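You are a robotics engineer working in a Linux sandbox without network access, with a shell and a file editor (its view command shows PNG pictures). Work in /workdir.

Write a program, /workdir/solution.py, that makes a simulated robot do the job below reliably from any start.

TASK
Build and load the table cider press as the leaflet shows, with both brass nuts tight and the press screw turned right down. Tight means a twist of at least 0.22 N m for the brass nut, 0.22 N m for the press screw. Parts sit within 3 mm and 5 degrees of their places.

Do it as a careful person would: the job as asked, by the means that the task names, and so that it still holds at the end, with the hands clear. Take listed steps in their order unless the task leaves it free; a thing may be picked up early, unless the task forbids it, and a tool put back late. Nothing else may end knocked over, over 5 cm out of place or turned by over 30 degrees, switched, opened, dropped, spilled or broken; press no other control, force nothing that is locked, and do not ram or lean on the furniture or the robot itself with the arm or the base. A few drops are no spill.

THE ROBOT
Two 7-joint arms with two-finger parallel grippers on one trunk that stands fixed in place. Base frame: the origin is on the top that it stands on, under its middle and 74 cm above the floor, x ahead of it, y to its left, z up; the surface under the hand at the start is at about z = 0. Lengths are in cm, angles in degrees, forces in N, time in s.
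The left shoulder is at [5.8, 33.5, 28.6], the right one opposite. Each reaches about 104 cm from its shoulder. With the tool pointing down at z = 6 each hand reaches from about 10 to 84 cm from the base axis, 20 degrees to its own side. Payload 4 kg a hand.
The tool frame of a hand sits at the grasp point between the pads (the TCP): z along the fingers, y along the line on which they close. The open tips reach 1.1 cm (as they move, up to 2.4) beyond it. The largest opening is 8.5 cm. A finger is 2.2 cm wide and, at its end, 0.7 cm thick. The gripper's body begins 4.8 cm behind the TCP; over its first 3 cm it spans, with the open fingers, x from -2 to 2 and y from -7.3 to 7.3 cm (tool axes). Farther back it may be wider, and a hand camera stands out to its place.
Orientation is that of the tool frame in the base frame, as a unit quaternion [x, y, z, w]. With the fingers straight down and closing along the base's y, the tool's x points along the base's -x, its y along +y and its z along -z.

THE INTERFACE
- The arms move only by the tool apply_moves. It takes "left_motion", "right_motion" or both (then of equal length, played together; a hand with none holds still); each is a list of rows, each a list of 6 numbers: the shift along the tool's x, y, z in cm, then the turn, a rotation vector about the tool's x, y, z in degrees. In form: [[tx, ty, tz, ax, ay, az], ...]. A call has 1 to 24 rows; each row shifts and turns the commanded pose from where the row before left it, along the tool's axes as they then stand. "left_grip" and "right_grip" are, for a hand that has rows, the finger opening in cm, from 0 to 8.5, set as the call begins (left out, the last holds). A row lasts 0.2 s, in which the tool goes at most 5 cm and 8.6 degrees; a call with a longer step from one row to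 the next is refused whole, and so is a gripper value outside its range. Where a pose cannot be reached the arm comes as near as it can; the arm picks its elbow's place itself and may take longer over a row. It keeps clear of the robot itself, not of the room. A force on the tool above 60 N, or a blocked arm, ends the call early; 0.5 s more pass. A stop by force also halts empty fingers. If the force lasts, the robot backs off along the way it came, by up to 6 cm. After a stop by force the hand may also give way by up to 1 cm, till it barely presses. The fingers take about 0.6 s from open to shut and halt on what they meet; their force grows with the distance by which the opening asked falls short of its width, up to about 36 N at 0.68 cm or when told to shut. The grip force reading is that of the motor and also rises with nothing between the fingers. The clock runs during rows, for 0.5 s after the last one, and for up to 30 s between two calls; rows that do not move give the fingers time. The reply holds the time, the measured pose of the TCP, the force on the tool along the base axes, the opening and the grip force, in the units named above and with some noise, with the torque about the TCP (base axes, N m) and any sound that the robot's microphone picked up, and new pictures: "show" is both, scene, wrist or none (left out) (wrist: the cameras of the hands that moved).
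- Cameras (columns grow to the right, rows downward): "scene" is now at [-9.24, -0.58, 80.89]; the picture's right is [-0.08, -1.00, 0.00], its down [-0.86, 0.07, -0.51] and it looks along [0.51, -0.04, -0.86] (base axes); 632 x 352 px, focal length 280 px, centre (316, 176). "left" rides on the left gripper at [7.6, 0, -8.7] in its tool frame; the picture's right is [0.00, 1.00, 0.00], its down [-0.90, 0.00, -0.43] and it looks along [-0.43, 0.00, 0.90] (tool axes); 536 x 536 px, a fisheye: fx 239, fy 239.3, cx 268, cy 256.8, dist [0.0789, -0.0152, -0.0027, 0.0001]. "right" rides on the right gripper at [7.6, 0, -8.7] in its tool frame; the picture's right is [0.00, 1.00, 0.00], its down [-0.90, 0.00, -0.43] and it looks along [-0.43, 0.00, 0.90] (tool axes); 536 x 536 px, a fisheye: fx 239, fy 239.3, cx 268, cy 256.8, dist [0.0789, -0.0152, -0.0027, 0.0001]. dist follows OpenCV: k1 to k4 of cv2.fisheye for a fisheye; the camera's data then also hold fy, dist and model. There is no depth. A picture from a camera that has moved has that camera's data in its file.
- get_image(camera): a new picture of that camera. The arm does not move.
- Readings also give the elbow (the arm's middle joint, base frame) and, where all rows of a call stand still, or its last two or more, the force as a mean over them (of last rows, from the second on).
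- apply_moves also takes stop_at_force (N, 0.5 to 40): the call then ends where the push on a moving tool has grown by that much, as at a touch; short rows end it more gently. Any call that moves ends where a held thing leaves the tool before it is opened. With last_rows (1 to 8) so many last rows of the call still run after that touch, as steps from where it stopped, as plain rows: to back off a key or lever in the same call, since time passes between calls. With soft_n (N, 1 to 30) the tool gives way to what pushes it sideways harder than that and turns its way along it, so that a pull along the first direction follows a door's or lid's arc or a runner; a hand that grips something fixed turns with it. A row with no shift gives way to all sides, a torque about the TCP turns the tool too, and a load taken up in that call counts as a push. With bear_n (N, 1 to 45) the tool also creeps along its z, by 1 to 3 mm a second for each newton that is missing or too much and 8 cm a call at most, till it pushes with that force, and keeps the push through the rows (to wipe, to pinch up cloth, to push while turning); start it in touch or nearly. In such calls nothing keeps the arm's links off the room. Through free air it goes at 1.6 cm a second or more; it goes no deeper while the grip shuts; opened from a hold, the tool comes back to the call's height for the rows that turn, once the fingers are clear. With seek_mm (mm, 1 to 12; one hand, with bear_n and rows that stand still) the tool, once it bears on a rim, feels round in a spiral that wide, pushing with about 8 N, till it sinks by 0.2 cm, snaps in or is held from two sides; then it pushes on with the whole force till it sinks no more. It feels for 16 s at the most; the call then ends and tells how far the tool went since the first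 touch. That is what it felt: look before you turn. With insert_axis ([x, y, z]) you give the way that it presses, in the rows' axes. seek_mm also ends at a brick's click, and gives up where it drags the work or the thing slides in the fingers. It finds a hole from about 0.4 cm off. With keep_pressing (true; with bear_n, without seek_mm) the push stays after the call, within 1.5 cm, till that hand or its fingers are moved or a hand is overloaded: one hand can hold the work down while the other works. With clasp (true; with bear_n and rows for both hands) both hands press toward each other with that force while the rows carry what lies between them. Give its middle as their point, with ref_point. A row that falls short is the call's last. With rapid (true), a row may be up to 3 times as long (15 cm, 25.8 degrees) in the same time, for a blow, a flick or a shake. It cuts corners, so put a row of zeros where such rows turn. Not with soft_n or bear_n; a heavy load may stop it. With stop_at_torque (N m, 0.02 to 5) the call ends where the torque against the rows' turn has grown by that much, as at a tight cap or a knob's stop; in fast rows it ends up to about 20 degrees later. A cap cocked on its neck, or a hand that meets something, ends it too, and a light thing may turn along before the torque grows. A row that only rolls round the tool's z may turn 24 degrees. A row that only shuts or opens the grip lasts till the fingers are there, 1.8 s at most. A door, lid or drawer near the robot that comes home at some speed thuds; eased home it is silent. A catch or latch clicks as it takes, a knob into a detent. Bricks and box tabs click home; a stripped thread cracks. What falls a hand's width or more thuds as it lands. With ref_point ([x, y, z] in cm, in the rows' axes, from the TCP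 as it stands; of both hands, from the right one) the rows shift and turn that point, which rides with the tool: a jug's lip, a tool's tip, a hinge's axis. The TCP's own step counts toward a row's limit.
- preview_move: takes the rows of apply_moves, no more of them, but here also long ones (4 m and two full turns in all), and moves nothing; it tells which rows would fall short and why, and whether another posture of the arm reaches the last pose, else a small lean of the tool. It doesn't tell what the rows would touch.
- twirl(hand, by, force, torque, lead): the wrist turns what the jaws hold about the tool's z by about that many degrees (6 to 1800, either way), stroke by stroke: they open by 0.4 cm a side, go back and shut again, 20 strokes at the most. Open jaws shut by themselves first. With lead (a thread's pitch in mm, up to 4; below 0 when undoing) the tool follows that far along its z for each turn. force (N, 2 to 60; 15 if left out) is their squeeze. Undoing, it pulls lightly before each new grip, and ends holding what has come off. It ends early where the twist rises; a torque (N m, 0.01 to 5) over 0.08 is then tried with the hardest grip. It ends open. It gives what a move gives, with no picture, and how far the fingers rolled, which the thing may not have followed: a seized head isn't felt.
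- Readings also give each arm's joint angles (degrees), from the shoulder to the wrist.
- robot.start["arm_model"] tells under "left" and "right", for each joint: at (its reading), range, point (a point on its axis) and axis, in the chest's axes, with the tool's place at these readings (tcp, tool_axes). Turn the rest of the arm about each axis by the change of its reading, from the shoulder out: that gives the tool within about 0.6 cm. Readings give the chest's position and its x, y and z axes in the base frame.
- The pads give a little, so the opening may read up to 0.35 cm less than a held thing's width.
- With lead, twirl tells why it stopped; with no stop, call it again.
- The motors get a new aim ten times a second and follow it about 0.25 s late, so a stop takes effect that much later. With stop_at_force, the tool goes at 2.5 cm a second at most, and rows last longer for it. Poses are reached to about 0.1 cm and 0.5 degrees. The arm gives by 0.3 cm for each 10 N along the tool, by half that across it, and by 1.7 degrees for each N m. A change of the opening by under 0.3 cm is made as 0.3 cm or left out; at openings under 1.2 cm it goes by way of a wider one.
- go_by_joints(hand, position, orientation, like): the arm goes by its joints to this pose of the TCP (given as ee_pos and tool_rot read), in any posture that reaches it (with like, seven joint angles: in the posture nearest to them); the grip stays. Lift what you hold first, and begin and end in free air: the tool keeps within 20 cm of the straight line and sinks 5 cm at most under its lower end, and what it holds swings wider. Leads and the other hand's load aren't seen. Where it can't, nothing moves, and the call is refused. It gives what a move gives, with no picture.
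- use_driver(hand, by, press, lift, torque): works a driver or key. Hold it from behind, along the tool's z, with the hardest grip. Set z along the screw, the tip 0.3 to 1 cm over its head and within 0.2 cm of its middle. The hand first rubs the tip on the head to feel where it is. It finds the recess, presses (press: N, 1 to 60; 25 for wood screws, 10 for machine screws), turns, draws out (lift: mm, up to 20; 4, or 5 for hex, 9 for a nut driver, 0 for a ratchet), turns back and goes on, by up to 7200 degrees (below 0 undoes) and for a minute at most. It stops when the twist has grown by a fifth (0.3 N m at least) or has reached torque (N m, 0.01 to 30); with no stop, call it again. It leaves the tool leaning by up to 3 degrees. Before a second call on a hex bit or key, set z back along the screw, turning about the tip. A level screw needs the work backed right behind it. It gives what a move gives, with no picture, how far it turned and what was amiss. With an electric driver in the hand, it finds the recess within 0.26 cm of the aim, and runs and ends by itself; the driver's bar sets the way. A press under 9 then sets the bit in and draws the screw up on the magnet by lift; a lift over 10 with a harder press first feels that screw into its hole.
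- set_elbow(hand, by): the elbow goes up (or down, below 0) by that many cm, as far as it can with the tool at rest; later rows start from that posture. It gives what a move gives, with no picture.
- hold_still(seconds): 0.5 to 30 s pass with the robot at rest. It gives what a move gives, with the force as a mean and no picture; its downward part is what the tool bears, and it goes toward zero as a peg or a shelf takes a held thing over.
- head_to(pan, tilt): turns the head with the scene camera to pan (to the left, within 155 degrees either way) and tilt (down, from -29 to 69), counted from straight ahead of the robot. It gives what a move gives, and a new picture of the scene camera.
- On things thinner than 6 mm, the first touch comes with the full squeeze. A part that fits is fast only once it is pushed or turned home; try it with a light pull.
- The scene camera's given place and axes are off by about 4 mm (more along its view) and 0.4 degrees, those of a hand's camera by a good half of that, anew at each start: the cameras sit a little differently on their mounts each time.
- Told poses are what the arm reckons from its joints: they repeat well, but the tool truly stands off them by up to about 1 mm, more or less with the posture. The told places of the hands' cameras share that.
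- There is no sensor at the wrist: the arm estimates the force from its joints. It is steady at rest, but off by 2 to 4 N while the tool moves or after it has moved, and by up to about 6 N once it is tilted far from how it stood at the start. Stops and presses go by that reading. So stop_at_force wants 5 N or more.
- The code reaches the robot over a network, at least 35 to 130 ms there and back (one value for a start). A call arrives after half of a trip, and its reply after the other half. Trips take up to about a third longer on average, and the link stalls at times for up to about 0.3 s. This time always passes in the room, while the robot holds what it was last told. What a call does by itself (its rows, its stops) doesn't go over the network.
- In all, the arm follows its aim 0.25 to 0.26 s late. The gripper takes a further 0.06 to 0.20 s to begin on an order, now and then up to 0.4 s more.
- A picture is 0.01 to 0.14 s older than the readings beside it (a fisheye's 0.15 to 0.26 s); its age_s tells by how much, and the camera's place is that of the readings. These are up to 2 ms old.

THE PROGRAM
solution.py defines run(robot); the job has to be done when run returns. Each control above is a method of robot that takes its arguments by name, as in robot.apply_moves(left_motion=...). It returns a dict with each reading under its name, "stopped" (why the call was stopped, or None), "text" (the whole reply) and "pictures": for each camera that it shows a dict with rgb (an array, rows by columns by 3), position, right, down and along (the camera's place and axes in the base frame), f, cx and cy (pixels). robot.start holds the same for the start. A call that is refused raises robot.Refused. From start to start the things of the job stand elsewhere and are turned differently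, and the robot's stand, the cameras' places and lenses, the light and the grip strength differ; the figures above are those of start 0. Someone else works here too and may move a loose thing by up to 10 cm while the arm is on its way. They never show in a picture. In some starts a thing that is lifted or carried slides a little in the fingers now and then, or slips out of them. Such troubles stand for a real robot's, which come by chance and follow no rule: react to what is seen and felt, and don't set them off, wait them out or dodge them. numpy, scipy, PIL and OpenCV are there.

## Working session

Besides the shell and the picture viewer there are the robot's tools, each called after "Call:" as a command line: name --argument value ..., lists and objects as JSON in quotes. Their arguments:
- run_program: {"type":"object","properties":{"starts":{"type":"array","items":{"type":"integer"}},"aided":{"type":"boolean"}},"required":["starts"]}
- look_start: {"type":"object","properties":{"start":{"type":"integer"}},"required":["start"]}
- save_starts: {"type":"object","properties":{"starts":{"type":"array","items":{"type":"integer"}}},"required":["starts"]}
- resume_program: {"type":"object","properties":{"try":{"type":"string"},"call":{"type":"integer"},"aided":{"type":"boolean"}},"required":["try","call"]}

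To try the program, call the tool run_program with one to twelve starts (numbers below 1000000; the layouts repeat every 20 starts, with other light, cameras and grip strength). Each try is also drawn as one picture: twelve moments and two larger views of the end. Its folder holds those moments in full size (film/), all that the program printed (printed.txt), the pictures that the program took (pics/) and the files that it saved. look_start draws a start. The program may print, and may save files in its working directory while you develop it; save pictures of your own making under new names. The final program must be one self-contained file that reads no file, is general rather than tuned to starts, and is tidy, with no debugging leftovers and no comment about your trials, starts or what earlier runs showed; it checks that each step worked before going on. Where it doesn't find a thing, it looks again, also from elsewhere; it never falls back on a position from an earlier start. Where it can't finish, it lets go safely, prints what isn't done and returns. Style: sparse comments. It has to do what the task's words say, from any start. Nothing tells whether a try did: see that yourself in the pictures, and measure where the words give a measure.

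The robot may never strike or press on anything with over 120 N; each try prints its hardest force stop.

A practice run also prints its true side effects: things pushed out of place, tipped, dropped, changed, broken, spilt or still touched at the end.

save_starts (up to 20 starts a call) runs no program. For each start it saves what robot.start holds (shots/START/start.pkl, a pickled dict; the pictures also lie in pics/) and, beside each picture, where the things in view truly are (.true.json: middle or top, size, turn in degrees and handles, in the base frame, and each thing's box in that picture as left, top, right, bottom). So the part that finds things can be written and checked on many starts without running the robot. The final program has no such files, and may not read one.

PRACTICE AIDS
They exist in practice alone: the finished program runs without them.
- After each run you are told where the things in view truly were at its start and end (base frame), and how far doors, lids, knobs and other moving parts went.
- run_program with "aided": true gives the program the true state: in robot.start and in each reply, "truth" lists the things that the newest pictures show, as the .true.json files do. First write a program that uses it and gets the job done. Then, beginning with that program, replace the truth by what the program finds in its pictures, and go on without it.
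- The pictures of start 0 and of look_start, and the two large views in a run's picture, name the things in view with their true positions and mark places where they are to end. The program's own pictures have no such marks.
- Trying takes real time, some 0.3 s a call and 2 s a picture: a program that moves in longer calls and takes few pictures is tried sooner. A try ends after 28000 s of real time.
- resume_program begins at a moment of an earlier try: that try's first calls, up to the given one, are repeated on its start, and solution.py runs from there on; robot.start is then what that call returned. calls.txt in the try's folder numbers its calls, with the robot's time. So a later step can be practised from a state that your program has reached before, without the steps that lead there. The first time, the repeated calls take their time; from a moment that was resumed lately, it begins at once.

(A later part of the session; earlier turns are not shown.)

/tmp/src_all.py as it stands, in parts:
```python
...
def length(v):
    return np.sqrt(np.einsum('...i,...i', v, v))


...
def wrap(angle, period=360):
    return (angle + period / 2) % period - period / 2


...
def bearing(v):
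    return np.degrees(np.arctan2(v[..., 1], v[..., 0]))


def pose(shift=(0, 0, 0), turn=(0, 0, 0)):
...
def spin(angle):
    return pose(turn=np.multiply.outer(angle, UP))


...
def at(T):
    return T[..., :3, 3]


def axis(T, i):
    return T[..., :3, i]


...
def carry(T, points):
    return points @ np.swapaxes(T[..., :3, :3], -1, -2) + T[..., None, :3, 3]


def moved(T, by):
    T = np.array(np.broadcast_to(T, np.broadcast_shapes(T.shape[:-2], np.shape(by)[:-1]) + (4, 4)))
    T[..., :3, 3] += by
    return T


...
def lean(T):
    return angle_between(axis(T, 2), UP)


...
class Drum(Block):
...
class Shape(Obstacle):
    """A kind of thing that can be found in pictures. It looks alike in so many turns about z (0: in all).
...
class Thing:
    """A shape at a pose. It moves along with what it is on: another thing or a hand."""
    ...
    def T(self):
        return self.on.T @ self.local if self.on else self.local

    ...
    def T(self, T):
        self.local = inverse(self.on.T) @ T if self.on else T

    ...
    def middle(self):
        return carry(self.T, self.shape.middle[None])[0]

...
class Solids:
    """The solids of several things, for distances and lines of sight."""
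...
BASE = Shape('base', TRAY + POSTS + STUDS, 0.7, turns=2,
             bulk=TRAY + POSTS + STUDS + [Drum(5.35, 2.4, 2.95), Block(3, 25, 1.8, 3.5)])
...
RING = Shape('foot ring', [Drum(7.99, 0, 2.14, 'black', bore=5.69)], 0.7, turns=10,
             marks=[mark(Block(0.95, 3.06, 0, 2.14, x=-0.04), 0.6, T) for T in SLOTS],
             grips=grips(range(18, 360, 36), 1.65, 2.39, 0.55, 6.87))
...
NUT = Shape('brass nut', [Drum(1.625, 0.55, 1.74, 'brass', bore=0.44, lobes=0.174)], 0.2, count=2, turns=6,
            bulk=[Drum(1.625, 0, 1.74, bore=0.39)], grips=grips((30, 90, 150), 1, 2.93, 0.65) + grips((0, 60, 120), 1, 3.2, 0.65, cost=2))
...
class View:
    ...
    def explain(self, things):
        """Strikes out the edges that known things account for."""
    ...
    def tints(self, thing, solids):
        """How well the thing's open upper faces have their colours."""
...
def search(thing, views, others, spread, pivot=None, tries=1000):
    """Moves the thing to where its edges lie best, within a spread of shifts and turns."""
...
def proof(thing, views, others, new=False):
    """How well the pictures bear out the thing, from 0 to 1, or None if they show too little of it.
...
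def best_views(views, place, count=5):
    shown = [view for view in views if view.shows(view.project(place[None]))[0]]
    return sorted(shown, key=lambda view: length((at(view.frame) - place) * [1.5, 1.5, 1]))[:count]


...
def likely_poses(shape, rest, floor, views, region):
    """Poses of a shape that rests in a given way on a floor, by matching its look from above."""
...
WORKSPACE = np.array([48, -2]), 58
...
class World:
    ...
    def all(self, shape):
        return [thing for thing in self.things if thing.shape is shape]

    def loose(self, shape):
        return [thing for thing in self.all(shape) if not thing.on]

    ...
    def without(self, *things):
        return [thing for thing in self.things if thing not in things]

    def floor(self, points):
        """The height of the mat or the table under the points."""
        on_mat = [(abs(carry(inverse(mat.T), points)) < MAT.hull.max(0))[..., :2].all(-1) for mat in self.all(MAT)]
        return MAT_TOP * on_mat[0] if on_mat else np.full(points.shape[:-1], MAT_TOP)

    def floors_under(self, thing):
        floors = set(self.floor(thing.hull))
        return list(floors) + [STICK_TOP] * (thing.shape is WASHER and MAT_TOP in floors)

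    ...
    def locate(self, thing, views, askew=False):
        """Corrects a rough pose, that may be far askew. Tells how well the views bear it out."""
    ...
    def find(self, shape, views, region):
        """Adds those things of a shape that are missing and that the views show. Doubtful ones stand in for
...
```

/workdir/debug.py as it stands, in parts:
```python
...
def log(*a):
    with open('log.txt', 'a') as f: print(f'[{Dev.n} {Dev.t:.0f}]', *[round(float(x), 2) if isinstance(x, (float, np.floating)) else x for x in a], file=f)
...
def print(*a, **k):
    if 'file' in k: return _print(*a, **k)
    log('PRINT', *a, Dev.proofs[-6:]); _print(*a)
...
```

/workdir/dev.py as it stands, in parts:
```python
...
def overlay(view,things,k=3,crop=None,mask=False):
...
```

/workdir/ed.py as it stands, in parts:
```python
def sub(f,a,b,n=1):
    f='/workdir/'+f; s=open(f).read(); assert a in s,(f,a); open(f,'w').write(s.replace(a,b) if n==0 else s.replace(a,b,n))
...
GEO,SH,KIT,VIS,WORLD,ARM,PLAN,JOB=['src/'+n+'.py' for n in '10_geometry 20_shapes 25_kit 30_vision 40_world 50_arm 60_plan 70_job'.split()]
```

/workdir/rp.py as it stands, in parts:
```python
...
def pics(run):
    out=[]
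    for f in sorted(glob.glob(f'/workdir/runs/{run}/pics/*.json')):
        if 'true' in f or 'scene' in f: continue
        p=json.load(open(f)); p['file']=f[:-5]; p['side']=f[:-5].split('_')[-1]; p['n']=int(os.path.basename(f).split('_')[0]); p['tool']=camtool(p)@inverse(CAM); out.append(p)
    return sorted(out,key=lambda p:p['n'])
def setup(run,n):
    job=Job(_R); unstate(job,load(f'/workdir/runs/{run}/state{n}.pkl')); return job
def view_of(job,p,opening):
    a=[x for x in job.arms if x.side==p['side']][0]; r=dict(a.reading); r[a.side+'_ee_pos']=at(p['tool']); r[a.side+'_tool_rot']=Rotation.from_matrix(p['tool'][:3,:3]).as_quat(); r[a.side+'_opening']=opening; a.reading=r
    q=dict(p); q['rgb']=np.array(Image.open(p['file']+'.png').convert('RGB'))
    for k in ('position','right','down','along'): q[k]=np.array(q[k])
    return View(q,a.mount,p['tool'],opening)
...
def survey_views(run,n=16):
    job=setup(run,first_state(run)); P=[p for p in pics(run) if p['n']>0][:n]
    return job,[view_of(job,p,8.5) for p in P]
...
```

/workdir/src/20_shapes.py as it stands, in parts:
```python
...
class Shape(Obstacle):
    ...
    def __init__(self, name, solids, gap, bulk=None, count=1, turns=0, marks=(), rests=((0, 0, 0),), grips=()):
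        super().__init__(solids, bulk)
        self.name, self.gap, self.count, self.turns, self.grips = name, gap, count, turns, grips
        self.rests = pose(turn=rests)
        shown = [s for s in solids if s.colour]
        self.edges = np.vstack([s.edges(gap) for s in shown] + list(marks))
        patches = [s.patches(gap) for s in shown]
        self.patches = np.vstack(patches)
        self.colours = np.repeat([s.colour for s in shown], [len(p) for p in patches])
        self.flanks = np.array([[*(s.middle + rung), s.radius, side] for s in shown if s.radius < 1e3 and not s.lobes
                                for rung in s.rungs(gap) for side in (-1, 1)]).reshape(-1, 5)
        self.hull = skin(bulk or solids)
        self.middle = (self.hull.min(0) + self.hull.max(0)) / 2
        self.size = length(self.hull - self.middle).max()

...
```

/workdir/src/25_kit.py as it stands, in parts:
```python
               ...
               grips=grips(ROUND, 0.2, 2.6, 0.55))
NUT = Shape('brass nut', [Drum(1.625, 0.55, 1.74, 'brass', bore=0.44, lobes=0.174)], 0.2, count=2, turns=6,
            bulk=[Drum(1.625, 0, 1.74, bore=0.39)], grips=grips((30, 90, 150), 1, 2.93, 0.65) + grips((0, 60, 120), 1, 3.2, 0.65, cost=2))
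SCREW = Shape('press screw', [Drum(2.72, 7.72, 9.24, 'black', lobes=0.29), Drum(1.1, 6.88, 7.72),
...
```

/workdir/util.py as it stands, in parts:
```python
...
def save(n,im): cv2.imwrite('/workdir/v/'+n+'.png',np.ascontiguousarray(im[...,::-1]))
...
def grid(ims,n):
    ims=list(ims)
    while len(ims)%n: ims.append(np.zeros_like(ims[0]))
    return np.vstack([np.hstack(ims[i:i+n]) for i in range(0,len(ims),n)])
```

```bash
cd /workdir; cat > y3.py <<'E'
import glob,re
for f in sorted(glob.glob('runs/01[56]_*/log.txt')):
    L=[l.rstrip() for l in open(f) if 'set_elbow' not in l]
    cur=None;kind=None
    for l in L:
        if 'BRING' in l: kind=l.split('BRING ')[1]
        if ' plan ' in l: plan=l
        if ' picked' in l: cur=dict(plan=plan,s=[],seek=0,kind=kind,n=l.split()[0])
        if cur:
            if 'sight' in l: cur['s'].append(re.search(r'seat \[(.*?)\]',l).group(1).split()[:2])
            if 'seek_mm' in l: cur['seek']+=1
            if ' seated' in l or 'PRINT' in l:
                m=re.search(r'plan (\w+).* w ([\d.]+) tilt ([\d.]+) ([\d.]+)',cur['plan'])
                if m and (float(m.group(4))>28 or len(cur['s'])>2):
                    print(f[5:16],cur['n'],cur['kind'],m.groups(),'SPOT' if 'SPOT' in cur['plan'] else '',len(cur['s']),'seek',cur['seek'],' '.join(','.join(s) for s in cur['s']),'|',l.split('] ',1)[1][:50])
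                cur=None
E
python3 y3.py
```

```text
015_start36 [177 stave ('right', '0.92', '0.0', '0.0')  3 seek 0 -0.03,0.09 -0.06,-0.03 0.02,0.01 |  seated [0.01 0.07 0.  ] [('stave', 0.91)] err [-0
015_start36 [355 stave ('right', '0.92', '24.0', '22.51')  3 seek 0 0.02,-0.07 0.02,0.04 -0.07,-0.16 |  seated [0.06 0.04 0.  ] [('stave', 0.78)] err [-0
015_start36 [409 stave ('left', '0.92', '24.0', '24.0')  3 seek 1 0.04,-0.01 -0.01,0.04 0.04,-0.01 |  seated [ 0.17 -0.01  0.  ] [('stave', 0.57)] err 
015_start38 [252 stave ('right', '3', '36.0', '54.0')  2 seek 0 -0.01,0. -0.06,0.03 |  seated [-0.01 -0.02 -0.  ] [('stave', 0.36)] err 
015_start38 [356 stave ('left', '0.92', '24.0', '24.0')  3 seek 0 0.01,-0.03 -0.01,-0. 0.03,-0.01 |  seated [-0.06 -0.01  0.  ] [('stave', 0.76)] err 
015_start38 [643 press screw ('right', '5.56', '36.14', '38.25')  2 seek 0 -0.02,-0.04 0.02,0.04 |  seated [ 0.05 -0.05  0.  ] [('screw', 0.6)]
015_start39 [172 stave ('left', '3', '36.0', '54.0')  2 seek 0 -0.01,0.08 -0.06,0. |  seated [-0.09 -0.01 -0.  ] [('stave', 0.85)] err 
015_start44 [176 stave ('left', '3', '36.0', '54.0')  3 seek 0 0.03,0.02 -0.03,-0.01 0.01,-0.01 |  seated [ 0.04  0.02 -0.  ] [('stave', 0.79)] err 
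015_start45 [251 stave ('left', '0.92', '36.0', '54.0')  4 seek 1 0.1,0.08 -0.,0.12 -0.,-0. 0.04,-0.04 |  seated [-0.09 -0.01  0.  ] [('stave', 0.92)] err 
015_start45 [286 stave ('left', '0.92', '0.0', '0.0')  3 seek 0 -0.11,-0.06 -0.01,-0.01 0.01,0.01 |  seated [0.02 0.03 0.  ] [('stave', 0.81)] err [-0
015_start45 [648 press screw ('right', '5.56', '37.33', '37.56')  3 seek 0 -0.09,-0.08 0.01,0.01 -0.04,0.02 |  seated [0.05 0.1  0.  ] [('screw', 0.63)]
016_start57 [150 stave ('right', '0.92', '0.0', '0.0')  3 seek 0 -0.03,-0.01 0.,0.02 -0.02,-0.02 |  seated [-0.   0.1  0. ] [('stave', 0.47)] err [ 0
016_start57 [194 stave ('right', '0.92', '12.0', '12.0')  3 seek 0 -0.01,0.05 0.05,-0.02 -0.,-0.04 |  seated [-0.01  0.03  0.  ] [('stave', 0.72)] err 
016_start57 [317 top hoop ('right', '1.76', '24.0', '30.43')  2 seek 0 0.,0.02 -0.,-0.01 |  seated [-0.23  0.02  0.  ] [(' hoop', 0.82)] err 
016_start59 [103 stave ('left', '3', '36.0', '54.0')  2 seek 0 0.12,-0.07 -0.,0.01 |  seated [ 0.02 -0.05 -0.  ] [('stave', 0.85)] err 
016_start59 [278 stave ('right', '3', '36.0', '54.06')  4 seek 1 -0.21,0.04 -0.06,0.05 -0.,-0.03 -0.03,-0.03 | PRINT Trying again: the stave has shifted in the f
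016_start59 [320 stave ('right', '3', '36.0', '53.21')  4 seek 1 0.06,-0.05 -0.03,0. -0.,0.03 -0.05,-0.02 | PRINT Trying again: the stave has shifted in the f
016_start59 [360 stave ('right', '3', '36.0', '52.52')  0 seek 0  | PRINT Trying again: the stave slipped out [('stave
016_start59 [440 stave ('right', '3', '36.0', '54.34')  3 seek 1 0.19,0.02 -0.13,0.05 0.02,0.02 |  seated [ 0.15 -0.02  0.  ] [('stave', 0.5)] err [
016_start59 [470 stave ('right', '3', '36.0', '49.42') SPOT 2 seek 0 0.,0. 0.,0. | PRINT Trying again: the stave is not in its place 
016_start59 [503 stave ('right', '3', '36.0', '54.0') SPOT 2 seek 0 0.,0. 0.,0. |  seated [-0.17  0.09 -0.  ] [('stave', 0.92)] err 
016_start59 [603 beam ('left', '3.4', '0.0', '0.0')  3 seek 1 0.07,-0.12 0.01,-0.09 0.03,-0.04 |  seated [0.02 0.02 0.  ] [('beam', 0.68)] err [-0.
016_start59 [767 press screw ('left', '5.56', '45.27', '44.12')  3 seek 1 -0.08,-0.08 -0.01,-0.01 -0.01,-0.01 |  seated [ 0.2  -0.16  0.  ] [('screw', 0.76)]
016_start60 [224 stave ('left', '0.92', '24.0', '24.0')  3 seek 1 0.03,0.05 0.04,-0.03 -0.02,-0.02 |  seated [-0.08 -0.01  0.  ] [('stave', 0.38)] err 
016_start61 [104 stave ('right', '3', '0.0', '0.0')  3 seek 0 -0.,-0.04 0.02,0.03 -0.04,0.1 |  seated [0.09 0.02 0.  ] [('stave', 0.73)] err [ 0
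016_start61 [168 stave ('right', '0.92', '0.0', '0.0')  3 seek 1 0.06,0.01 -0.01,-0.03 -0.01,0.02 |  seated [ 0.1  -0.01  0.  ] [('stave', 0.74)] err 
016_start61 [289 stave ('left', '0.92', '0.0', '0.0')  3 seek 0 -0.02,-0.12 0.03,0.01 -0.03,-0.01 |  seated [ 0.01  0.11 -0.  ] [('stave', 0.84)] err 
016_start61 [413 washer ('left', '2.6', '12.0', '12.0')  3 seek 1 -0.03,-0.03 -0.04,-0.04 0.02,0.03 |  seated [-0.01 -0.09  0.  ] [('asher', 0.7)] err [
016_start62 [87 stave ('right', '3', '0.0', '0.0')  3 seek 0 -0.09,0.09 -0.,-0.06 -0.01,0.03 |  seated [0.07 0.01 0.  ] [('stave', 0.74)] err [-0
016_start62 [113 stave ('right', '0.92', '0.0', '0.0')  3 seek 0 -0.,0.04 -0.02,-0.04 0.01,0. |  seated [ 0.03 -0.02  0.  ] [('stave', 0.96)] err 
016_start62 [215 stave ('right', '0.92', '12.0', '12.0')  3 seek 0 -0.01,0.05 -0.01,-0.03 0.01,0.02 |  seated [0.06 0.02 0.  ] [('stave', 0.81)] err [0.
016_start62 [296 top hoop ('right', '1.76', '24.14', '31.1')  2 seek 0 0.05,-0.01 0.01,-0. | PRINT Trying again: the top hoop is not in its pla
016_start62 [513 press screw ('right', '5.56', '24.43', '50.46')  3 seek 1 -0.05,0.03 -0.,0.03 0.01,0.02 |  seated [ 0.06 -0.11  0.  ] [('screw', 0.57)]
016_start63 [184 stave ('right', '0.92', '12.0', '12.0')  3 seek 1 0.03,-0.06 0.03,0.01 0.02,0.01 |  seated [ 0.02 -0.1  -0.  ] [('stave', 0.51)] err 
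016_start63 [256 stave ('left', '0.92', '45.0', '45.0')  3 seek 1 0.06,0.01 0.03,0.03 0.07,-0.06 |  seated [-0.14  0.09 -0.  ] [('stave', 0.81)] err 
016_start63 [480 press screw ('right', '5.56', '24.24', '50.05')  2 seek 0 0.02,0.01 -0.,0.03 |  seated [0.11 0.06 0.  ] [('screw', 0.49)]
016_start64 [107 stave ('left', '3', '36.0', '54.0')  3 seek 0 0.22,0.03 0.,0.02 -0.02,-0.04 |  seated [ 0.01 -0.03 -0.  ] [('stave', 0.74)] err 
016_start64 [193 stave ('right', '0.92', '0.0', '0.0')  3 seek 0 -0.13,0. 0.03,-0. -0.03,-0.02 |  seated [ 0.    0.02 -0.  ] [('stave', 0.83)] err 
016_start64 [240 stave ('left', '0.92', '0.0', '0.0')  3 seek 1 0.1,-0.03 -0.01,0.04 0.01,0.02 |  seated [-0.05  0.01 -0.  ] [('stave', 0.53)] err 
016_start64 [268 stave ('left', '0.92', '24.0', '24.0')  3 seek 1 -0.1,0. -0.01,0.01 -0.01,0.02 |  seated [-0.05 -0.02  0.  ] [('stave', 0.76)] err 
016_start64 [435 brass nut ('left', '2.93', '45.0', '45.0')  3 seek 1 0.2,-0.09 -0.09,-0.05 -0.01,-0.01 |  seated [0.   0.07 0.  ] [('s nut', 0.74)]
016_start64 [538 press screw ('right', '5.56', '45.09', '27.6')  3 seek 1 -0.03,0.08 -0.02,0.05 0.,-0.01 |  seated [0.02 0.02 0.  ] [('screw', 0.68)]
016_start66 [147 stave ('right', '0.92', '0.0', '0.0')  3 seek 0 -0.02,0.02 0.01,-0.01 -0.01,0. |  seated [0.03 0.01 0.  ] [('stave', 0.85)] err [-0
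016_start66 [253 stave ('left', '0.92', '36.0', '36.0')  2 seek 0 0.03,0.08 0.01,0.03 |  seated [-0.02  0.04 -0.  ] [('stave', 0.78)] err 
016_start67 [86 stave ('right', '3', '0.0', '0.0')  3 seek 0 0.08,-0.06 -0.02,0.05 -0.01,0.01 |  seated [-0.01  0.08  0.  ] [('stave', 0.77)] err 
016_start67 [151 stave ('right', '0.92', '0.0', '0.0')  3 seek 0 0.04,0. -0.,0.02 0.02,0. |  seated [-0.02  0.    0.  ] [('stave', 0.78)] err 
016_start67 [214 stave ('right', '0.92', '12.0', '12.0')  3 seek 0 0.05,-0.02 -0.03,-0.02 -0.11,0. |  seated [-0.04 -0.01  0.  ] [('stave', 0.83)] err 
016_start67 [242 stave ('left', '0.92', '45.0', '45.0')  3 seek 0 -0.17,-0. 0.01,0.06 0.,0.01 |  seated [-0.07  0.    0.  ] [('stave', 0.73)] err 
016_start67 [579 stave ('right', '3', '52.0', '37.92')  3 seek 0 0.03,-0.08 -0.02,0.06 -0.02,-0.01 |  seated [-0.01 -0.02  0.  ] [('stave', 0.7)] err [
016_start67 [603 top hoop ('right', '1.76', '24.32', '30.13')  2 seek 0 0.04,0.05 -0.03,0.04 | PRINT Trying again: the top hoop is not in its pla
016_start68 [84 stave ('right', '3', '0.0', '0.0')  3 seek 1 0.01,0.04 -0.04,-0.04 -0.02,0.03 |  seated [ 0.06 -0.05  0.  ] [('stave', 0.7)] err [
016_start68 [132 stave ('right', '3', '0.0', '0.0')  3 seek 0 -0.01,-0.01 -0.04,-0.02 0.05,0.03 |  seated [-0.04 -0.02  0.  ] [('stave', 0.83)] err 
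016_start68 [155 stave ('right', '0.92', '0.0', '0.0')  3 seek 1 0.04,0.03 -0.02,-0.03 -0.01,-0.01 |  seated [ 0.1   0.04 -0.  ] [('stave', 0.65)] err 
016_start68 [262 stave ('right', '0.92', '0.0', '0.0')  3 seek 1 -0.03,0. -0.05,0.01 0.04,-0.02 |  seated [-0.11  0.07  0.  ] [('stave', 0.67)] err 
016_start68 [482 press screw ('right', '5.56', '27.76', '49.29')  2 seek 0 -0.07,-0.05 0.,0.03 |  seated [0.09 0.05 0.  ] [('screw', 0.56)]
016_start69 [115 stave ('left', '3', '45.0', '45.0')  2 seek 0 0.13,0.25 0.02,0.04 |  seated [ 0.11 -0.01  0.  ] [('stave', 0.86)] err 
016_start70 [65 stave ('right', '3', '0.0', '0.0')  3 seek 0 0.02,-0.01 0.01,0.02 0.02,-0.01 |  seated [0.01 0.05 0.  ] [('stave', 0.66)] err [ 0
016_start70 [111 stave ('left', '3', '36.0', '54.0')  2 seek 0 0.07,0.17 -0.04,-0.01 |  seated [ 0.1  -0.02 -0.  ] [('stave', 0.76)] err 
016_start70 [230 stave ('left', '0.92', '36.0', '36.0')  2 seek 0 -0.04,0.26 -0.01,-0.01 |  seated [0.15 0.05 0.  ] [('stave', 0.83)] err [0.
016_start70 [252 stave ('left', '0.92', '36.0', '36.0')  2 seek 0 -0.04,-0.01 -0.03,-0.01 |  seated [-0.    0.02  0.  ] [('stave', 0.81)] err 
016_start70 [275 top hoop ('right', '1.76', '36.05', '42.36')  2 seek 0 -0.04,-0.08 -0.02,-0.01 |  seated [-0.21  0.12  0.  ] [(' hoop', 0.82)] err 
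016_start70 [490 press screw ('right', '5.56', '24.73', '49.5')  2 seek 0 -0.04,-0.04 0.01,0.01 |  seated [ 0.1  -0.04  0.  ] [('screw', 0.55)]
```

```bash
cd /workdir; grep -v "set_elbow" runs/016_start67/log.txt | grep -E "plan|PRINT|BRING" | cut -c1-170 | sed -n 1,75p | awk 'NR>22'; grep -v "set_elbow" runs/016_start67/log.txt | grep -B12 -A6 -E "hoop is not|get down" | cut -c1-230
```

```text
[187 363]  plan right 9.01 [18.45 25.25  6.2 ] w 0.92 tilt 0.0 0.0 to [46.05 -2.32  8.6 ] 
[189 369]  plan right 8.55 [18.4  25.24  6.2 ] w 0.92 tilt 0.0 0.0 to [46.05 -2.32  8.6 ] 
[206 397] BRING stave
[206 397]  plan right 9.68 [ 9.27 14.06  6.2 ] w 0.92 tilt 12.0 12.0 to [41.93 -1.64  8.6 ] 
[208 402]  plan right 9.52 [ 9.25 14.02  6.2 ] w 0.92 tilt 12.0 12.0 to [41.93 -1.64  8.6 ] 
[232 440] BRING stave
[232 440]  plan left 13.3 [18.36 31.95  6.2 ] w 0.92 tilt 45.0 45.0 to [ 43.96 -14.81   8.6 ] 
[236 451]  plan left 12.39 [18.28 31.86  6.2 ] w 0.92 tilt 45.0 45.0 to [ 43.96 -14.81   8.6 ] 
[261 494] BRING stave
[261 494]  plan right 41.34 [ 18.24 -11.74   0.45] w 3 tilt 24.0 24.0 to [ 63.27 -30.09   1.65] SPOT
[265 510]  plan right 40.33 [ 18.27 -11.69   0.45] w 3 tilt 24.0 24.0 to [ 63.27 -30.09   1.65] SPOT
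[283 543]  plan right 38.95 [ 63.28 -30.11   1.67] w 3 tilt 12.0 12.0 to [ 63.27 -30.09   1.65] SPOT
[285 548]  plan right 38.96 [ 63.37 -30.14   1.67] w 3 tilt 12.0 12.0 to [ 63.27 -30.09   1.65] SPOT
[302 572]  plan right 39.12 [ 63.27 -30.17   1.78] w 3 tilt 12.0 12.0 to [ 63.27 -30.09   1.68] SPOT
[304 577]  plan right 39.11 [ 63.27 -30.18   1.78] w 3 tilt 12.0 12.0 to [ 63.27 -30.09   1.68] SPOT
[321 600] PRINT Trying again: the stave cannot be held in a way that fits [('stave', 0.77)]
[321 600] BRING stave
[321 600]  plan right 39.07 [ 63.27 -30.1    1.78] w 3 tilt 12.0 12.0 to [ 63.27 -30.09   1.69] SPOT
[323 605]  plan right 39.07 [ 63.31 -30.13   1.78] w 3 tilt 12.0 12.0 to [ 63.27 -30.09   1.69] SPOT
[340 629]  plan right 39.02 [ 63.27 -30.06   1.75] w 3 tilt 12.0 12.0 to [ 63.27 -30.09   1.69] SPOT
[342 634]  plan right 39.01 [ 63.3  -30.08   1.75] w 3 tilt 12.0 12.0 to [ 63.27 -30.09   1.69] SPOT
[359 658]  plan right 38.93 [ 63.27 -30.08   1.77] w 3 tilt 12.02 12.02 to [ 63.27 -30.09   1.74] SPOT
[361 663]  plan right 38.93 [ 63.3  -30.07   1.77] w 3 tilt 12.02 12.02 to [ 63.27 -30.09   1.74] SPOT
[378 687] PRINT Trying again: the stave cannot be held in a way that fits [('stave', 0.68)]
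[378 687] BRING stave
[378 687]  plan right 38.92 [ 63.27 -30.06   1.78] w 3 tilt 12.03 12.03 to [ 63.27 -30.09   1.75] SPOT
[380 692]  plan right 38.91 [ 63.31 -30.06   1.78] w 3 tilt 12.03 12.03 to [ 63.27 -30.09   1.75] SPOT
[397 716]  plan right 38.89 [ 63.27 -30.19   1.82] w 3 tilt 12.06 12.06 to [ 63.27 -30.09   1.79] SPOT
[399 721]  plan right 38.88 [ 63.22 -30.2    1.82] w 3 tilt 12.06 12.06 to [ 63.27 -30.09   1.79] SPOT
[416 744]  plan right 38.89 [ 63.27 -30.13   1.76] w 3 tilt 12.01 12.01 to [ 63.27 -30.09   1.77] SPOT
[418 750]  plan right 38.89 [ 63.29 -30.15   1.76] w 3 tilt 12.01 12.01 to [ 63.27 -30.09   1.77] SPOT
[435 773] PRINT Trying again: the stave cannot be held in a way that fits [('stave', 0.68)]
[435 773] BRING stave
[435 773]  plan right 38.96 [ 63.27 -30.14   1.78] w 3 tilt 12.0 12.0 to [ 63.27 -30.09   1.76] SPOT
[437 778]  plan right 38.96 [ 63.3  -30.15   1.78] w 3 tilt 12.0 12.0 to [ 63.27 -30.09   1.76] SPOT
[454 802]  plan right 38.93 [ 63.27 -30.15   1.78] w 3 tilt 12.01 12.01 to [ 63.27 -30.09   1.76] SPOT
[456 808]  plan right 38.92 [ 63.3  -30.17   1.78] w 3 tilt 12.01 12.01 to [ 63.27 -30.09   1.76] SPOT
[473 830]  plan right 38.91 [ 63.27 -30.1    1.75] w 3 tilt 12.02 12.02 to [ 63.27 -30.09   1.73] SPOT
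[475 836]  plan right 38.91 [ 63.32 -30.12   1.75] w 3 tilt 12.02 12.02 to [ 63.27 -30.09   1.73] SPOT
[492 860] PRINT Trying again: the stave cannot be held in a way that fits [('stave', 0.86)]
[492 860] BRING stave
[492 860]  plan right 39.04 [ 63.27 -30.13   1.75] w 3 tilt 12.0 12.0 to [ 63.27 -30.09   1.68] SPOT
[494 865]  plan right 39.04 [ 63.36 -30.14   1.75] w 3 tilt 12.0 12.0 to [ 63.27 -30.09   1.68] SPOT
[511 890]  plan right 39.14 [ 63.27 -30.1    1.78] w 3 tilt 12.0 12.0 to [ 63.27 -30.09   1.67] SPOT
[513 895]  plan right 39.14 [ 63.39 -30.14   1.78] w 3 tilt 12.0 12.0 to [ 63.27 -30.09   1.67] SPOT
[530 919]  plan right 39.1 [ 63.27 -30.07   1.76] w 3 tilt 12.0 12.0 to [ 63.27 -30.09   1.66] SPOT
[532 924]  plan right 39.09 [ 63.3  -30.08   1.76] w 3 tilt 12.0 12.0 to [ 63.27 -30.09   1.66] SPOT
[549 948] PRINT Trying again: the stave cannot be held in a way that fits [('stave', 0.63)]
[549 948] BRING stave
[549 948]  plan right 23.82 [ 63.28 -30.11   1.69] w 3 tilt 12.0 12.0 to [ 56.91 -23.72   1.69] SPOT
[551 953]  plan right 23.82 [ 63.49 -30.13   1.69] w 3 tilt 12.0 12.0 to [ 56.91 -23.72   1.69] SPOT
[569 980]  plan right 9.21 [ 56.97 -23.68   1.79] w 3 tilt 52.0 37.92 to [ 39.74 -14.13   8.6 ] 
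[571 985]  plan right 9.41 [ 56.99 -23.63   1.79] w 3 tilt 52.0 37.92 to [ 39.74 -14.13   8.6 ] 
[591 1031]  sight hold [ 0. -0.  0.] [ 0.34 -0.    0.44] seat [-0.02 -0.01  0.  ] [0.52, 0.79, 0.79, 0.48, 0.5, 0.79, 0.75, 0.49, 0.48, 0.75, 0.75, 0.41, 0.35, 0.52, 0.46, 0.42, 0.43, 0.53, 0.4, 0.39, 0.39, 0.7, 0.74, 0.8] err [-0
[592 1034]  release at [-0.05  0.07 -0.19] F [4.0, -1.6, 1.0]
[595 1038]  seated [-0.01 -0.02  0.  ] [('stave', 0.7)] err [ 0.03 -0.09  0.  ] lean 0.2/180
[595 1038] BRING top hoop
[595 1038]  plan right 4.52 [ 86.16 -27.35   2.06] w 1.76 tilt 24.25 30.01 to [42.74 -8.23 12.99] 
[597 1046]  confirm [ 0.01  0.04 -0.02] [(' hoop', 0.83), (' hoop', 0.84)] err [-0.03 -0.11  0.05] lean 7.3/7
[597 1046]  plan right 4.58 [ 86.17 -27.31   2.05] w 1.76 tilt 24.32 30.13 to [42.74 -8.23 12.99] 
[599 1051]  confirm [-0.    0.01 -0.01] [(' hoop', 0.87), (' hoop', 0.88)] err [-0.03 -0.1   0.04] lean 7.4/7
[603 1058]  picked 1.84
[606 1066]  sight hold [-0. -0.  0.] [-0. -0. -0.] seat [0.04 0.05 0.  ] [0.73, 0.38, 0.31, 0.21, 0.19, 0.75] err [ 0.25 -0.16 -0.05] lean 0.3/2
[609 1070]  sight hold [ 0.  0. -0.] [ 0.  0. -0.] seat [-0.03  0.04  0.  ] [0.52, 0.34, 0.31, 0.19, 0.13, 0.76] err [ 0.27 -0.17 -0.05] lean 0.1/2
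[612 1074]  release at [0.03 0.06 0.11] F [-0.3, 0.9, 5.4]
[619 1084] PRINT Trying again: the top hoop is not in its place [(' hoop', 0.83), (' hoop', 0.8), (' hoop', 0.79)]
[619 1084] BRING top hoop
[619 1084]  plan right 3.08 [42.59 -7.94 12.98] w 1.76 tilt 0.31 0.28 to [42.76 -8.15 12.99] 
[621 1092]  confirm [ 0.02 -0.02  0.01] [(' hoop', 0.74), (' hoop', 0.75)] err [ 0.11 -0.06 -0.01] lean 0.3/0
[621 1092]  plan right 3.03 [42.61 -7.96 12.99] w 1.76 tilt 0.04 0.29 to [42.76 -8.15 12.99] 
[623 1098]  confirm [-0.03 -0.    0.  ] [(' hoop', 0.7), (' hoop', 0.7)] err [ 0.08 -0.06 -0.01] lean 0.4/0
[627 1104]  picked 1.84
--
[744 1317]  picked 2.95
[746 1324]  sight hold [-0. -0. -0.] [0. 0. 0.] seat [-0.03 -0.14 -0.  ] [0.76, 0.64, 0.29, 0.17, 0.26, 0.52] 
[749 1328]  sight hold [-0. -0. -0.] [0. 0. 0.] seat [ 0.03  0.05 -0.  ] [0.75, 0.64, 0.06, 0.17, 0.32, 0.52] 
[752 1332]  release at [-0.04  0.03  0.05] F [-1.1, 0.3, 4.9]
[755 1336]  seated [0.01 0.05 0.  ] [('s nut', 0.84)] 
[755 1336] BRING brass nut
[755 1336]  plan right 3.03 [25.8  18.58  2.07] w 3.2 tilt 0.0 0.0 to [35.12 -0.45 20.77] 
[757 1340]  confirm [ 0.11  0.09 -0.  ] [('s nut', 0.96)] err [ 0.11 -0.02 -0.03] lean 0.0/0
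[757 1340]  plan right 2.39 [25.91 18.68  2.07] w 2.93 tilt 0.0 0.0 to [35.12 -0.45 20.77] 
[759 1344]  confirm [ 0.01  0.01 -0.  ] [('s nut', 0.93)] err [ 0.12 -0.01 -0.03] lean 0.0/0
[760 1346]    call apply_moves {'stop_at_force': 6.5} [25.95 18.74  5.65] F [1.6, -0.8, 3.2] T [-0.04, 0.13, 0.09] o 3.89 j7 -7.6 stopped in row 8 (right hand): the force on the tool changed by as muc []
[761 1348]    call apply_moves {'stop_at_force': 6.5} [25.94 18.69  5.65] F [1.3, -0.8, 3.4] T [0.0, 0.17, 0.14] o 3.89 j7 -7.5 stopped in row 3 (right hand): the force on the tool changed by as muc []
[761 1348] PRINT Trying again: the fingers do not get down to the brass nut [('s nut', 0.93)]
[769 1360] REVIEW (array([25.92, 18.69]), 22) missing ['screw holder'] brass nut [26.  18.7  2.1] 0.72 ; press screw [39.5 15.8  5.8] 0.50 ;
[769 1360] BRING brass nut
[769 1360]  plan right 2.89 [25.96 18.66  2.07] w 3.2 tilt 0.0 0.0 to [35.12 -0.45 20.77] 
[771 1364]  confirm [-0.02  0.03 -0.  ] [('s nut', 0.95)] err [ 0.14 -0.12 -0.03] lean 0.0/0
[771 1364]  plan right 2.82 [25.94 18.68  2.07] w 3.2 tilt 0.0 0.0 to [35.12 -0.45 20.77] 
[773 1367]  confirm [-0.01  0.   -0.  ] [('s nut', 0.88)] err [ 0.13 -0.12 -0.03] lean 0.0/0
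```

```bash
cd /workdir; cat > y4.py <<'E'
import glob,re,numpy as np
np.set_printoptions(precision=2,suppress=True)
for want in ['foot ring','top hoop','pulp bag','pressing plate','beam']:
  print(want)
  for f in sorted(glob.glob('runs/01[56]_*/log.txt')):
    L=[l.rstrip() for l in open(f) if 'set_elbow' not in l]
    kind=None
    for l in L:
        if 'BRING' in l: kind=l.split('BRING ')[1]
        if ' plan ' in l: plan=l
        if ' seated' in l and kind==want:
            m=re.search(r'plan (\w+).* w ([\d.]+) tilt ([\d.]+) ([\d.]+) to \[(.*?)\]',plan)
            off=np.array(re.search(r'seated \[(.*?)\]',l).group(1).split(),float)
            e=re.search(r'err \[(.*?)\]',l); e=np.array(e.group(1).split(),float) if e else None
            print('  ',f[5:16],m.group(1)[0],m.group(4),'off',off[:2],round(np.hypot(*off[:2]),2),'err',e)
E
python3 y4.py; python3 - <<'E'
import json,glob
f=sorted(glob.glob('/workdir/runs/016_start70/pics/*.true.json'))[-1]
print(open(f).read()[:1500])
E
```

```text
foot ring
   015_start36 r 0.0 off [ 0.03 -0.04] 0.05 err [-0.09 -0.05 -0.03]
   015_start37 r 0.0 off [ 0.02 -0.03] 0.04 err [-0.01 -0.01 -0.03]
   015_start38 r 0.0 off [0.03 0.03] 0.04 err [-0.01  0.01 -0.03]
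   015_start39 r 0.0 off [ 0.1  -0.02] 0.1 err [ 0.05 -0.04 -0.03]
   015_start41 r 0.0 off [ 0.03 -0.01] 0.03 err [ 0.06 -0.08 -0.03]
   015_start44 r 0.0 off [-0.09 -0.02] 0.09 err [-0.09 -0.01 -0.03]
   015_start45 r 0.0 off [-0.09  0.  ] 0.09 err [-0.07 -0.   -0.03]
   016_start57 r 0.0 off [0.06 0.08] 0.1 err [ 0.06 -0.03 -0.03]
   016_start59 r 0.0 off [-0.03 -0.07] 0.08 err [-0.05  0.07 -0.03]
   016_start60 r 0.0 off [-0.01 -0.06] 0.06 err [ 0.   -0.01 -0.03]
   016_start61 r 0.0 off [ 0.05 -0.04] 0.06 err [ 0.05 -0.06 -0.03]
   016_start62 r 0.0 off [0.08 0.01] 0.08 err [ 0.07  0.08 -0.03]
   016_start63 r 0.0 off [ 0.02 -0.12] 0.12 err [-0.03 -0.06 -0.03]
   016_start64 r 0.0 off [0.07 0.03] 0.08 err [ 0.05 -0.06 -0.03]
   016_start66 r 0.0 off [-0.03  0.05] 0.06 err [-0.07 -0.04 -0.03]
   016_start67 r 0.0 off [ 0.02 -0.03] 0.04 err [ 0.06 -0.08 -0.03]
   016_start68 r 0.0 off [0.06 0.01] 0.06 err [-0.05 -0.03 -0.03]
   016_start69 r 0.0 off [ 0.06 -0.05] 0.08 err [ 0.06 -0.06 -0.03]
   016_start70 r 0.0 off [ 0.1  -0.07] 0.12 err [ 0.08 -0.04 -0.03]
top hoop
   015_start36 r 0.0 off [0.08 0.08] 0.11 err [ 0.   -0.11 -0.01]
   015_start38 r 12.0 off [-0.11  0.04] 0.12 err [-0.1   0.04 -0.02]
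   015_start45 r 0.0 off [-0.02 -0.08] 0.08 err [-0.12  0.03 -0.02]
   016_start57 r 30.43 off [-0.23  0.02] 0.23 err [-0.04  0.02 -0.02]
   016_start59 r 24.0 off [ 0.13 -0.01] 0.13 err [ 0.04  0.1  -0.02]
   016_start60 r 0.0 off [ 0.02 -0.02] 0.03 err [-0.03 -0.01 -0.01]
   016_start61 r 24.0 off [-0.23 -0.05] 0.24 err [-0.02 -0.   -0.02]
   016_start62 r 0.13 off [0.12 0.05] 0.13 err [ 0.03  0.1  -0.02]
   016_start63 r 0.0 off [0.03 0.  ] 0.03 err [-0.07  0.   -0.02]
   016_start64 r 0.0 off [-0.09 -0.08] 0.12 err [-0.03 -0.07 -0.01]
   016_start66 r 0.0 off [ 0.15 -0.05] 0.16 err [-0.03  0.02 -0.01]
   016_start67 r 0.29 off [ 0.1  -0.02] 0.1 err [ 0.04 -0.03 -0.01]
   016_start68 r 0.0 off [-0.06  0.13] 0.14 err [-0.06  0.07 -0.01]
   016_start70 r 42.36 off [-0.21  0.12] 0.24 err [ 0.03  0.   -0.01]
pulp bag
   015_start36 r 0.0 off [ 0.03 -0.03] 0.04 err [-0.14 -0.06  0.  ]
   015_start38 r 12.0 off [0.1  0.02] 0.1 err [-0.08 -0.01  0.  ]
   015_start45 r 0.0 off [ 0.09 -0.02] 0.09 err [-0.12 -0.03 -0.  ]
   016_start57 r 0.0 off [ 0.07 -0.05] 0.09 err [-0.03 -0.04  0.  ]
   016_start59 r 12.0 off [ 0.05 -0.04] 0.06 err [-0.11 -0.01  0.  ]
   016_start60 r 0.0 off [-0.   -0.05] 0.05 err [ 0.   -0.02  0.  ]
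   016_start61 r 12.0 off [-0.05  0.03] 0.06 err [ 0.01 -0.07 -0.  ]
   016_start62 r 0.0 off [ 0.03 -0.01] 0.03 err [ 0.    0.16 -0.  ]
   016_start63 r 0.0 off [ 0.03 -0.05] 0.06 err [-0.1  -0.09  0.  ]
   016_start64 r 0.0 off [ 0.02 -0.02] 0.03 err [ 0.   -0.02  0.  ]
   016_start66 r 0.0 off [-0.02  0.03] 0.04 err [-0.01 -0.01  0.  ]
   016_start67 r 0.0 off [-0.01  0.  ] 0.01 err [ 0.1  -0.05 -0.  ]
   016_start68 r 0.0 off [0.12 0.08] 0.14 err [0.08 0.05 0.  ]
   016_start70 r 12.0 off [ 0.08 -0.04] 0.09 err [ 0.05 -0.05  0.  ]
pressing plate
   015_start36 r 0.0 off [-0.02  0.06] 0.06 err [-0.06 -0.01  0.  ]
   015_start38 r 0.0 off [0.17 0.04] 0.17 err [-0.06 -0.01 -0.  ]
   015_start45 r 0.0 off [ 0.06 -0.04] 0.07 err [-0.03 -0.03 -0.  ]
   016_start57 r 0.0 off [ 0.02 -0.12] 0.12 err [ 0.  0. -0.]
   016_start59 r 0.0 off [0.07 0.13] 0.15 err [-0.05  0.12 -0.  ]
   016_start60 r 0.0 off [ 0.01 -0.04] 0.04 err [-0.02 -0.09  0.  ]
   016_start61 r 12.0 off [0.02 0.02] 0.03 err [ 0.   -0.05 -0.  ]
   016_start62 r 0.0 off [0.07 0.06] 0.09 err [ 0.07  0.14 -0.  ]
   016_start63 r 0.0 off [-0.05 -0.03] 0.06 err [ 0.04 -0.05  0.  ]
   016_start64 r 10.31 off [0.03 0.02] 0.04 err [-0.05 -0.07  0.  ]
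   016_start66 r 0.0 off [-0.02 -0.02] 0.03 err [-0.04 -0.03  0.  ]
   016_start67 r 9.72 off [-0.02  0.01] 0.02 err [ 0.12 -0.06  0.  ]
   016_start68 r 0.0 off [0.11 0.02] 0.11 err [-0.02 -0.05  0.  ]
   016_start70 r 0.0 off [ 0.02 -0.04] 0.04 err [ 0.06 -0.1   0.  ]
beam
   015_start36 r 0.0 off [-0.05  0.07] 0.09 err [-0.02 -0.    0.  ]
   015_start38 r 0.0 off [ 0.16 -0.08] 0.18 err [-0.01 -0.    0.  ]
   015_start45 r 0.3 off [0.05 0.07] 0.09 err [-0.08  0.09 -0.  ]
   016_start57 r 0.0 off [ 0.05 -0.07] 0.09 err [ 0.04 -0.01  0.  ]
   016_start59 l 0.0 off [0.02 0.02] 0.03 err [-0.03 -0.1   0.  ]
   016_start60 r 0.0 off [ 0.04 -0.1 ] 0.11 err [-0. -0.  0.]
   016_start61 l 0.0 off [ 0.01 -0.18] 0.18 err [-0.06 -0.1  -0.  ]
   016_start62 r 0.0 off [0.05 0.04] 0.06 err [ 0.03  0.16 -0.  ]
   016_start63 r 0.0 off [ 0.04 -0.03] 0.05 err [-0.09 -0.01  0.  ]
   016_start64 r 0.0 off [ 0.05 -0.05] 0.07 err [-0.02 -0.02  0.  ]
   016_start66 r 0.0 off [-0.09  0.02] 0.09 err [-0.06  0.01  0.  ]
   016_start67 r 0.0 off [0.02 0.01] 0.02 err [ 0.02 -0.11  0.  ]
   016_start68 r 0.0 off [0.   0.01] 0.01 err [0.01 0.03 0.  ]
   016_start70 l 0.0 off [ 0.09 -0.07] 0.11 err [0.07 0.09 0.  ]Traceback (most recent call last):
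  File "<stdin>", line 2, in <module>
IndexError: list index out of range
```

```bash
cd /workdir; cat > y5.py <<'E'
from rp import *
for run in sorted(glob.glob('runs/016_*')):
    run=run[5:]; ns=sorted(int(os.path.basename(f)[5:-4]) for f in glob.glob(f'/workdir/runs/{run}/state*.pkl')); out=[]
    for n in ns[2:30:2]:
        W=setup(run,n).world; r=W.all(RING)[0]
        if r.on and not isinstance(r.on,Arm): out.append(f'{wrap(bearing(axis(r.local,0)),36):.1f}')
    print(run,' '.join(out),'base',W.all(BASE)[0].T[:2,3],round(float(bearing(axis(W.all(BASE)[0].T,0))),1))
E
python3 y5.py
```

```text
016_start57 0.5 0.4 0.5 -0.2 -0.2 -0.3 -0.6 -0.6 -0.8 -0.8 -0.8 -0.9 -0.8 -0.8 base [42.8  -8.09] 134.7
016_start59 1.0 1.1 1.3 1.4 1.4 1.2 1.2 1.2 1.0 1.0 1.3 1.7 2.2 2.2 base [49.67 -1.  ] 135.4
016_start60 0.8 0.9 0.8 0.9 1.2 1.3 1.0 1.2 1.2 1.4 3.1 3.4 3.4 3.4 base [42.71 -8.17] 135.3
016_start61 0.3 0.4 0.4 -0.1 -0.3 -0.3 -0.3 -0.3 -0.9 -0.8 -0.4 -0.3 0.0 0.3 base [49.98 -1.17] 135.2
016_start62 -0.6 -0.6 -0.5 -0.7 -0.7 -0.7 -0.8 -0.7 -0.4 -0.4 -0.4 -0.5 -0.6 -0.5 base [42.8  -8.03] 135.4
016_start63 1.0 0.9 1.4 1.0 1.0 1.1 1.3 1.5 -0.1 -0.2 0.2 -1.1 -1.1 -1.1 base [42.77 -8.24] 135.4
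016_start64 -0.8 -0.7 -0.7 -0.8 -1.1 -1.1 -1.1 -1.1 -1.2 -1.1 -0.7 -0.7 -0.7 -0.7 base [42.69 -8.2 ] 135.3
016_start66 -0.7 -0.7 -0.7 -0.8 -0.7 -0.4 -0.5 -0.5 -0.7 -0.8 -0.3 -0.9 -0.9 -0.9 base [42.71 -8.14] 135.1
016_start67 0.2 0.2 0.1 0.2 0.2 0.2 0.2 0.1 0.4 0.6 0.6 0.6 0.6 0.6 base [42.84 -8.25] 134.8
016_start68 -0.1 -0.0 -0.0 0.1 0.1 0.1 -0.7 -0.6 -0.9 -0.6 -0.7 -0.7 -0.7 -0.7 base [42.76 -8.12] 135.2
016_start69 0.6 0.6 0.7 0.6 0.6 1.0 0.9 0.9 0.6 0.8 0.6 0.6 0.6 0.6 base [42.83 -8.05] 135.0
016_start70 0.3 0.3 0.4 0.6 0.5 0.7 0.4 0.4 0.4 0.0 0.0 -0.3 -0.3 -0.3 base [49.87 -1.11] 134.9
```

```bash
cd /workdir; cp -r src old/src016; cat ed.py; python3 - <<'E'
from ed import *
sub(KIT,"""NUT = Shape('brass nut', [Drum(1.625, 0.55, 1.74, 'brass', bore=0.44, lobes=0.174)], 0.2, count=2, turns=6,
            bulk=[Drum(1.625, 0, 1.74, bore=0.39)], grips=grips((30, 90, 150), 1, 2.93, 0.65) + grips((0, 60, 120), 1, 3.2, 0.65, cost=2))""",
"""NUT = Shape('brass nut', [Drum(1.625, 0.55, 1.74, 'brass', bore=0.44, lobes=0.174), Drum(0.72, 0, 0.55, 'brass', bore=0.44)], 0.2,
            count=2, turns=6, rests=[(0, 0, 0), (90, 0, 0), (180, 0, 0)],
            grips=grips((30, 90, 150), 1, 2.93, 0.65) + grips((0, 60, 120), 1, 3.2, 0.65, cost=2))""")
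sub(SH,"""np.array([[*(s.middle + rung), s.radius, side] for s in shown if s.radius < 1e3 and not s.lobes
""","""np.array([[*(s.middle + rung), s.radius - s.lobes / 2, side] for s in shown if s.radius < 1e3
""")
E
cat > y2.py <<'E'
from rp import *
run='016_start66'
job=setup(run,403); W=job.world
P=pics(run); ims=[]
c=np.array([42.7,26.5,1.5])
_,V=survey_views(run)
V2=[view_of(job,p,8.5) for p in P if p['n']>480]
for VV in V,V2[:18],V2[18:36],V2[36:54]:
    W.things=W.without(*W.loose(NUT)); t0=time.time()
    W.find(NUT,VV,WORKSPACE)
    print(round(time.time()-t0,1),[(t.middle,round(t.trust,2),round(float(lean(t.T))),t.flat) for t in W.loose(NUT)])
    for t in W.loose(NUT):
      if length(t.middle-c)<2:
        for v in best_views(VV,c,3): ims.append(overlay(v,[t],8,(c,300)))
save('a',grid(ims,4))
E
python3 y2.py
```

```text
def sub(f,a,b,n=1):
    f='/workdir/'+f; s=open(f).read(); assert a in s,(f,a); open(f,'w').write(s.replace(a,b) if n==0 else s.replace(a,b,n))
def between(f,a,b,new):
    f='/workdir/'+f; s=open(f).read(); i=s.index(a); j=s.index(b,i); open(f,'w').write(s[:i]+new+s[j:])
GEO,SH,KIT,VIS,WORLD,ARM,PLAN,JOB=['src/'+n+'.py' for n in '10_geometry 20_shapes 25_kit 30_vision 40_world 50_arm 60_plan 70_job'.split()]
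1.4 [(array([23.82, 24.66,  2.07]), np.float64(0.79), 0, True)]
11.9 []
12.2 [(array([42.72, 26.06,  0.56]), np.float64(0.32), 13, False), (array([42.68, 26.58,  2.17]), np.float64(0.31), 176, False)]
12.1 []
```

View /workdir/v/a.png

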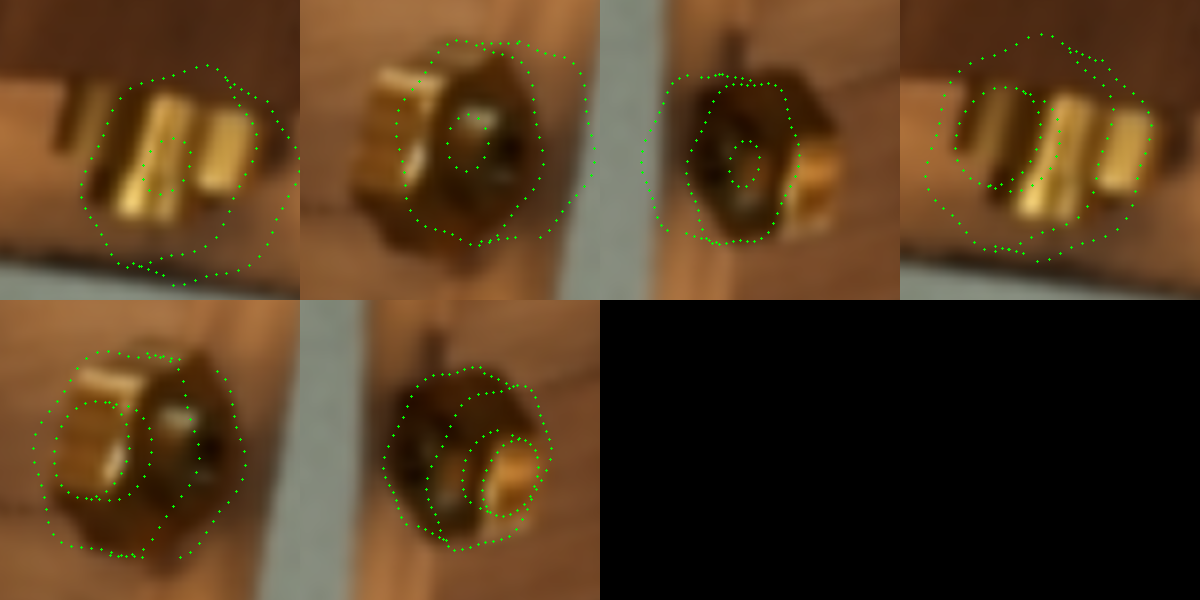

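```bash
cd /workdir; cat > y2.py <<'E'
from rp import *
run='016_start66'
job=setup(run,403); W=job.world
P=pics(run); ims=[]
c=np.array([42.7,26.5,1.5])
V2=[view_of(job,p,8.5) for p in P if p['n']>480]
for VV in V2[:18],V2[18:36],V2[36:54]:
    W.things=W.without(*W.loose(NUT)); t0=time.time()
    for v in VV: v.explain(W.things)
    L=likely_poses(NUT,NUT.rests[1],0,VV,WORKSPACE)
    print([(i,carry(T,NUT.middle[None])[0],round(float(bearing(axis(T,2))))) for i,T in enumerate(L) if length(at(T)-c)<3], W.floor(c[None]))
    T=moved(spin(129)@NUT.rests[1],c)@pose(-NUT.middle); t=Thing(NUT,T)
    print(W.floors_under(t), W.locate(t,VV), t.middle, bearing(axis(t.T,2)), lean(t.T),t.flat)
    t=Thing(NUT,T)
    print(W.locate(t,VV,True), t.middle, bearing(axis(t.T,2)), lean(t.T),t.flat, [round(proof(t,[v],W.things) or 0,2) for v in best_views(VV,c)], [np.mean(v.tints(t,Solids(W.things+[t]))[0]).round(2) for v in best_views(VV,c)])
    for v in best_views(VV,c,4): ims.append(overlay(v,[t],8,(c,300)))
save('a',grid(ims,4))
E
python3 y2.py
```

```text
[(15, array([42.6 , 26.4 ,  1.49]), 123)] [0.]
[np.float64(0.0)] 0.5143874625476232 [42.59 26.63  1.49] 39.89164806893072 90.00000000116592 True
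0.5134035025252219 [42.59 26.63  1.49] 39.96160862597388 90.0000000010093 True [np.float64(0.54), np.float64(0.43), np.float64(0.52), np.float64(0.49), np.float64(0.56)] [np.float32(0.81), np.float32(0.89), np.float32(1.0), np.float32(0.89), np.float32(0.83)]
[(10, array([42.  , 27.  ,  1.49]), 123)] [0.]
[np.float64(0.0)] 0.4566491043380113 [42.7  26.43  1.49] 41.405069063324135 90.0000000001529 True
0.4610174012174977 [42.7  26.43  1.49] 41.92396282415454 90.0000000002334 True [np.float64(0.38), np.float64(0.51), np.float64(0.66), np.float64(0.36), np.float64(0.34)] [np.float32(0.94), np.float32(0.79), np.float32(1.0), np.float32(0.9), np.float32(1.0)]
[(24, array([43.  , 26.4 ,  1.49]), 150)] [0.]
[np.float64(0.0)] 0.4853237625944187 [42.63 26.63  1.49] 37.57768000846325 89.99999999899542 True
0.48600585858107676 [42.63 26.63  1.49] 37.55020090743692 89.99999999963843 True [np.float64(0.5), np.float64(0.65), np.float64(0.3), np.float64(0.59), np.float64(0.38)] [np.float32(0.83), np.float32(0.95), np.float32(1.0), np.float32(0.76), np.float32(1.0)]
```

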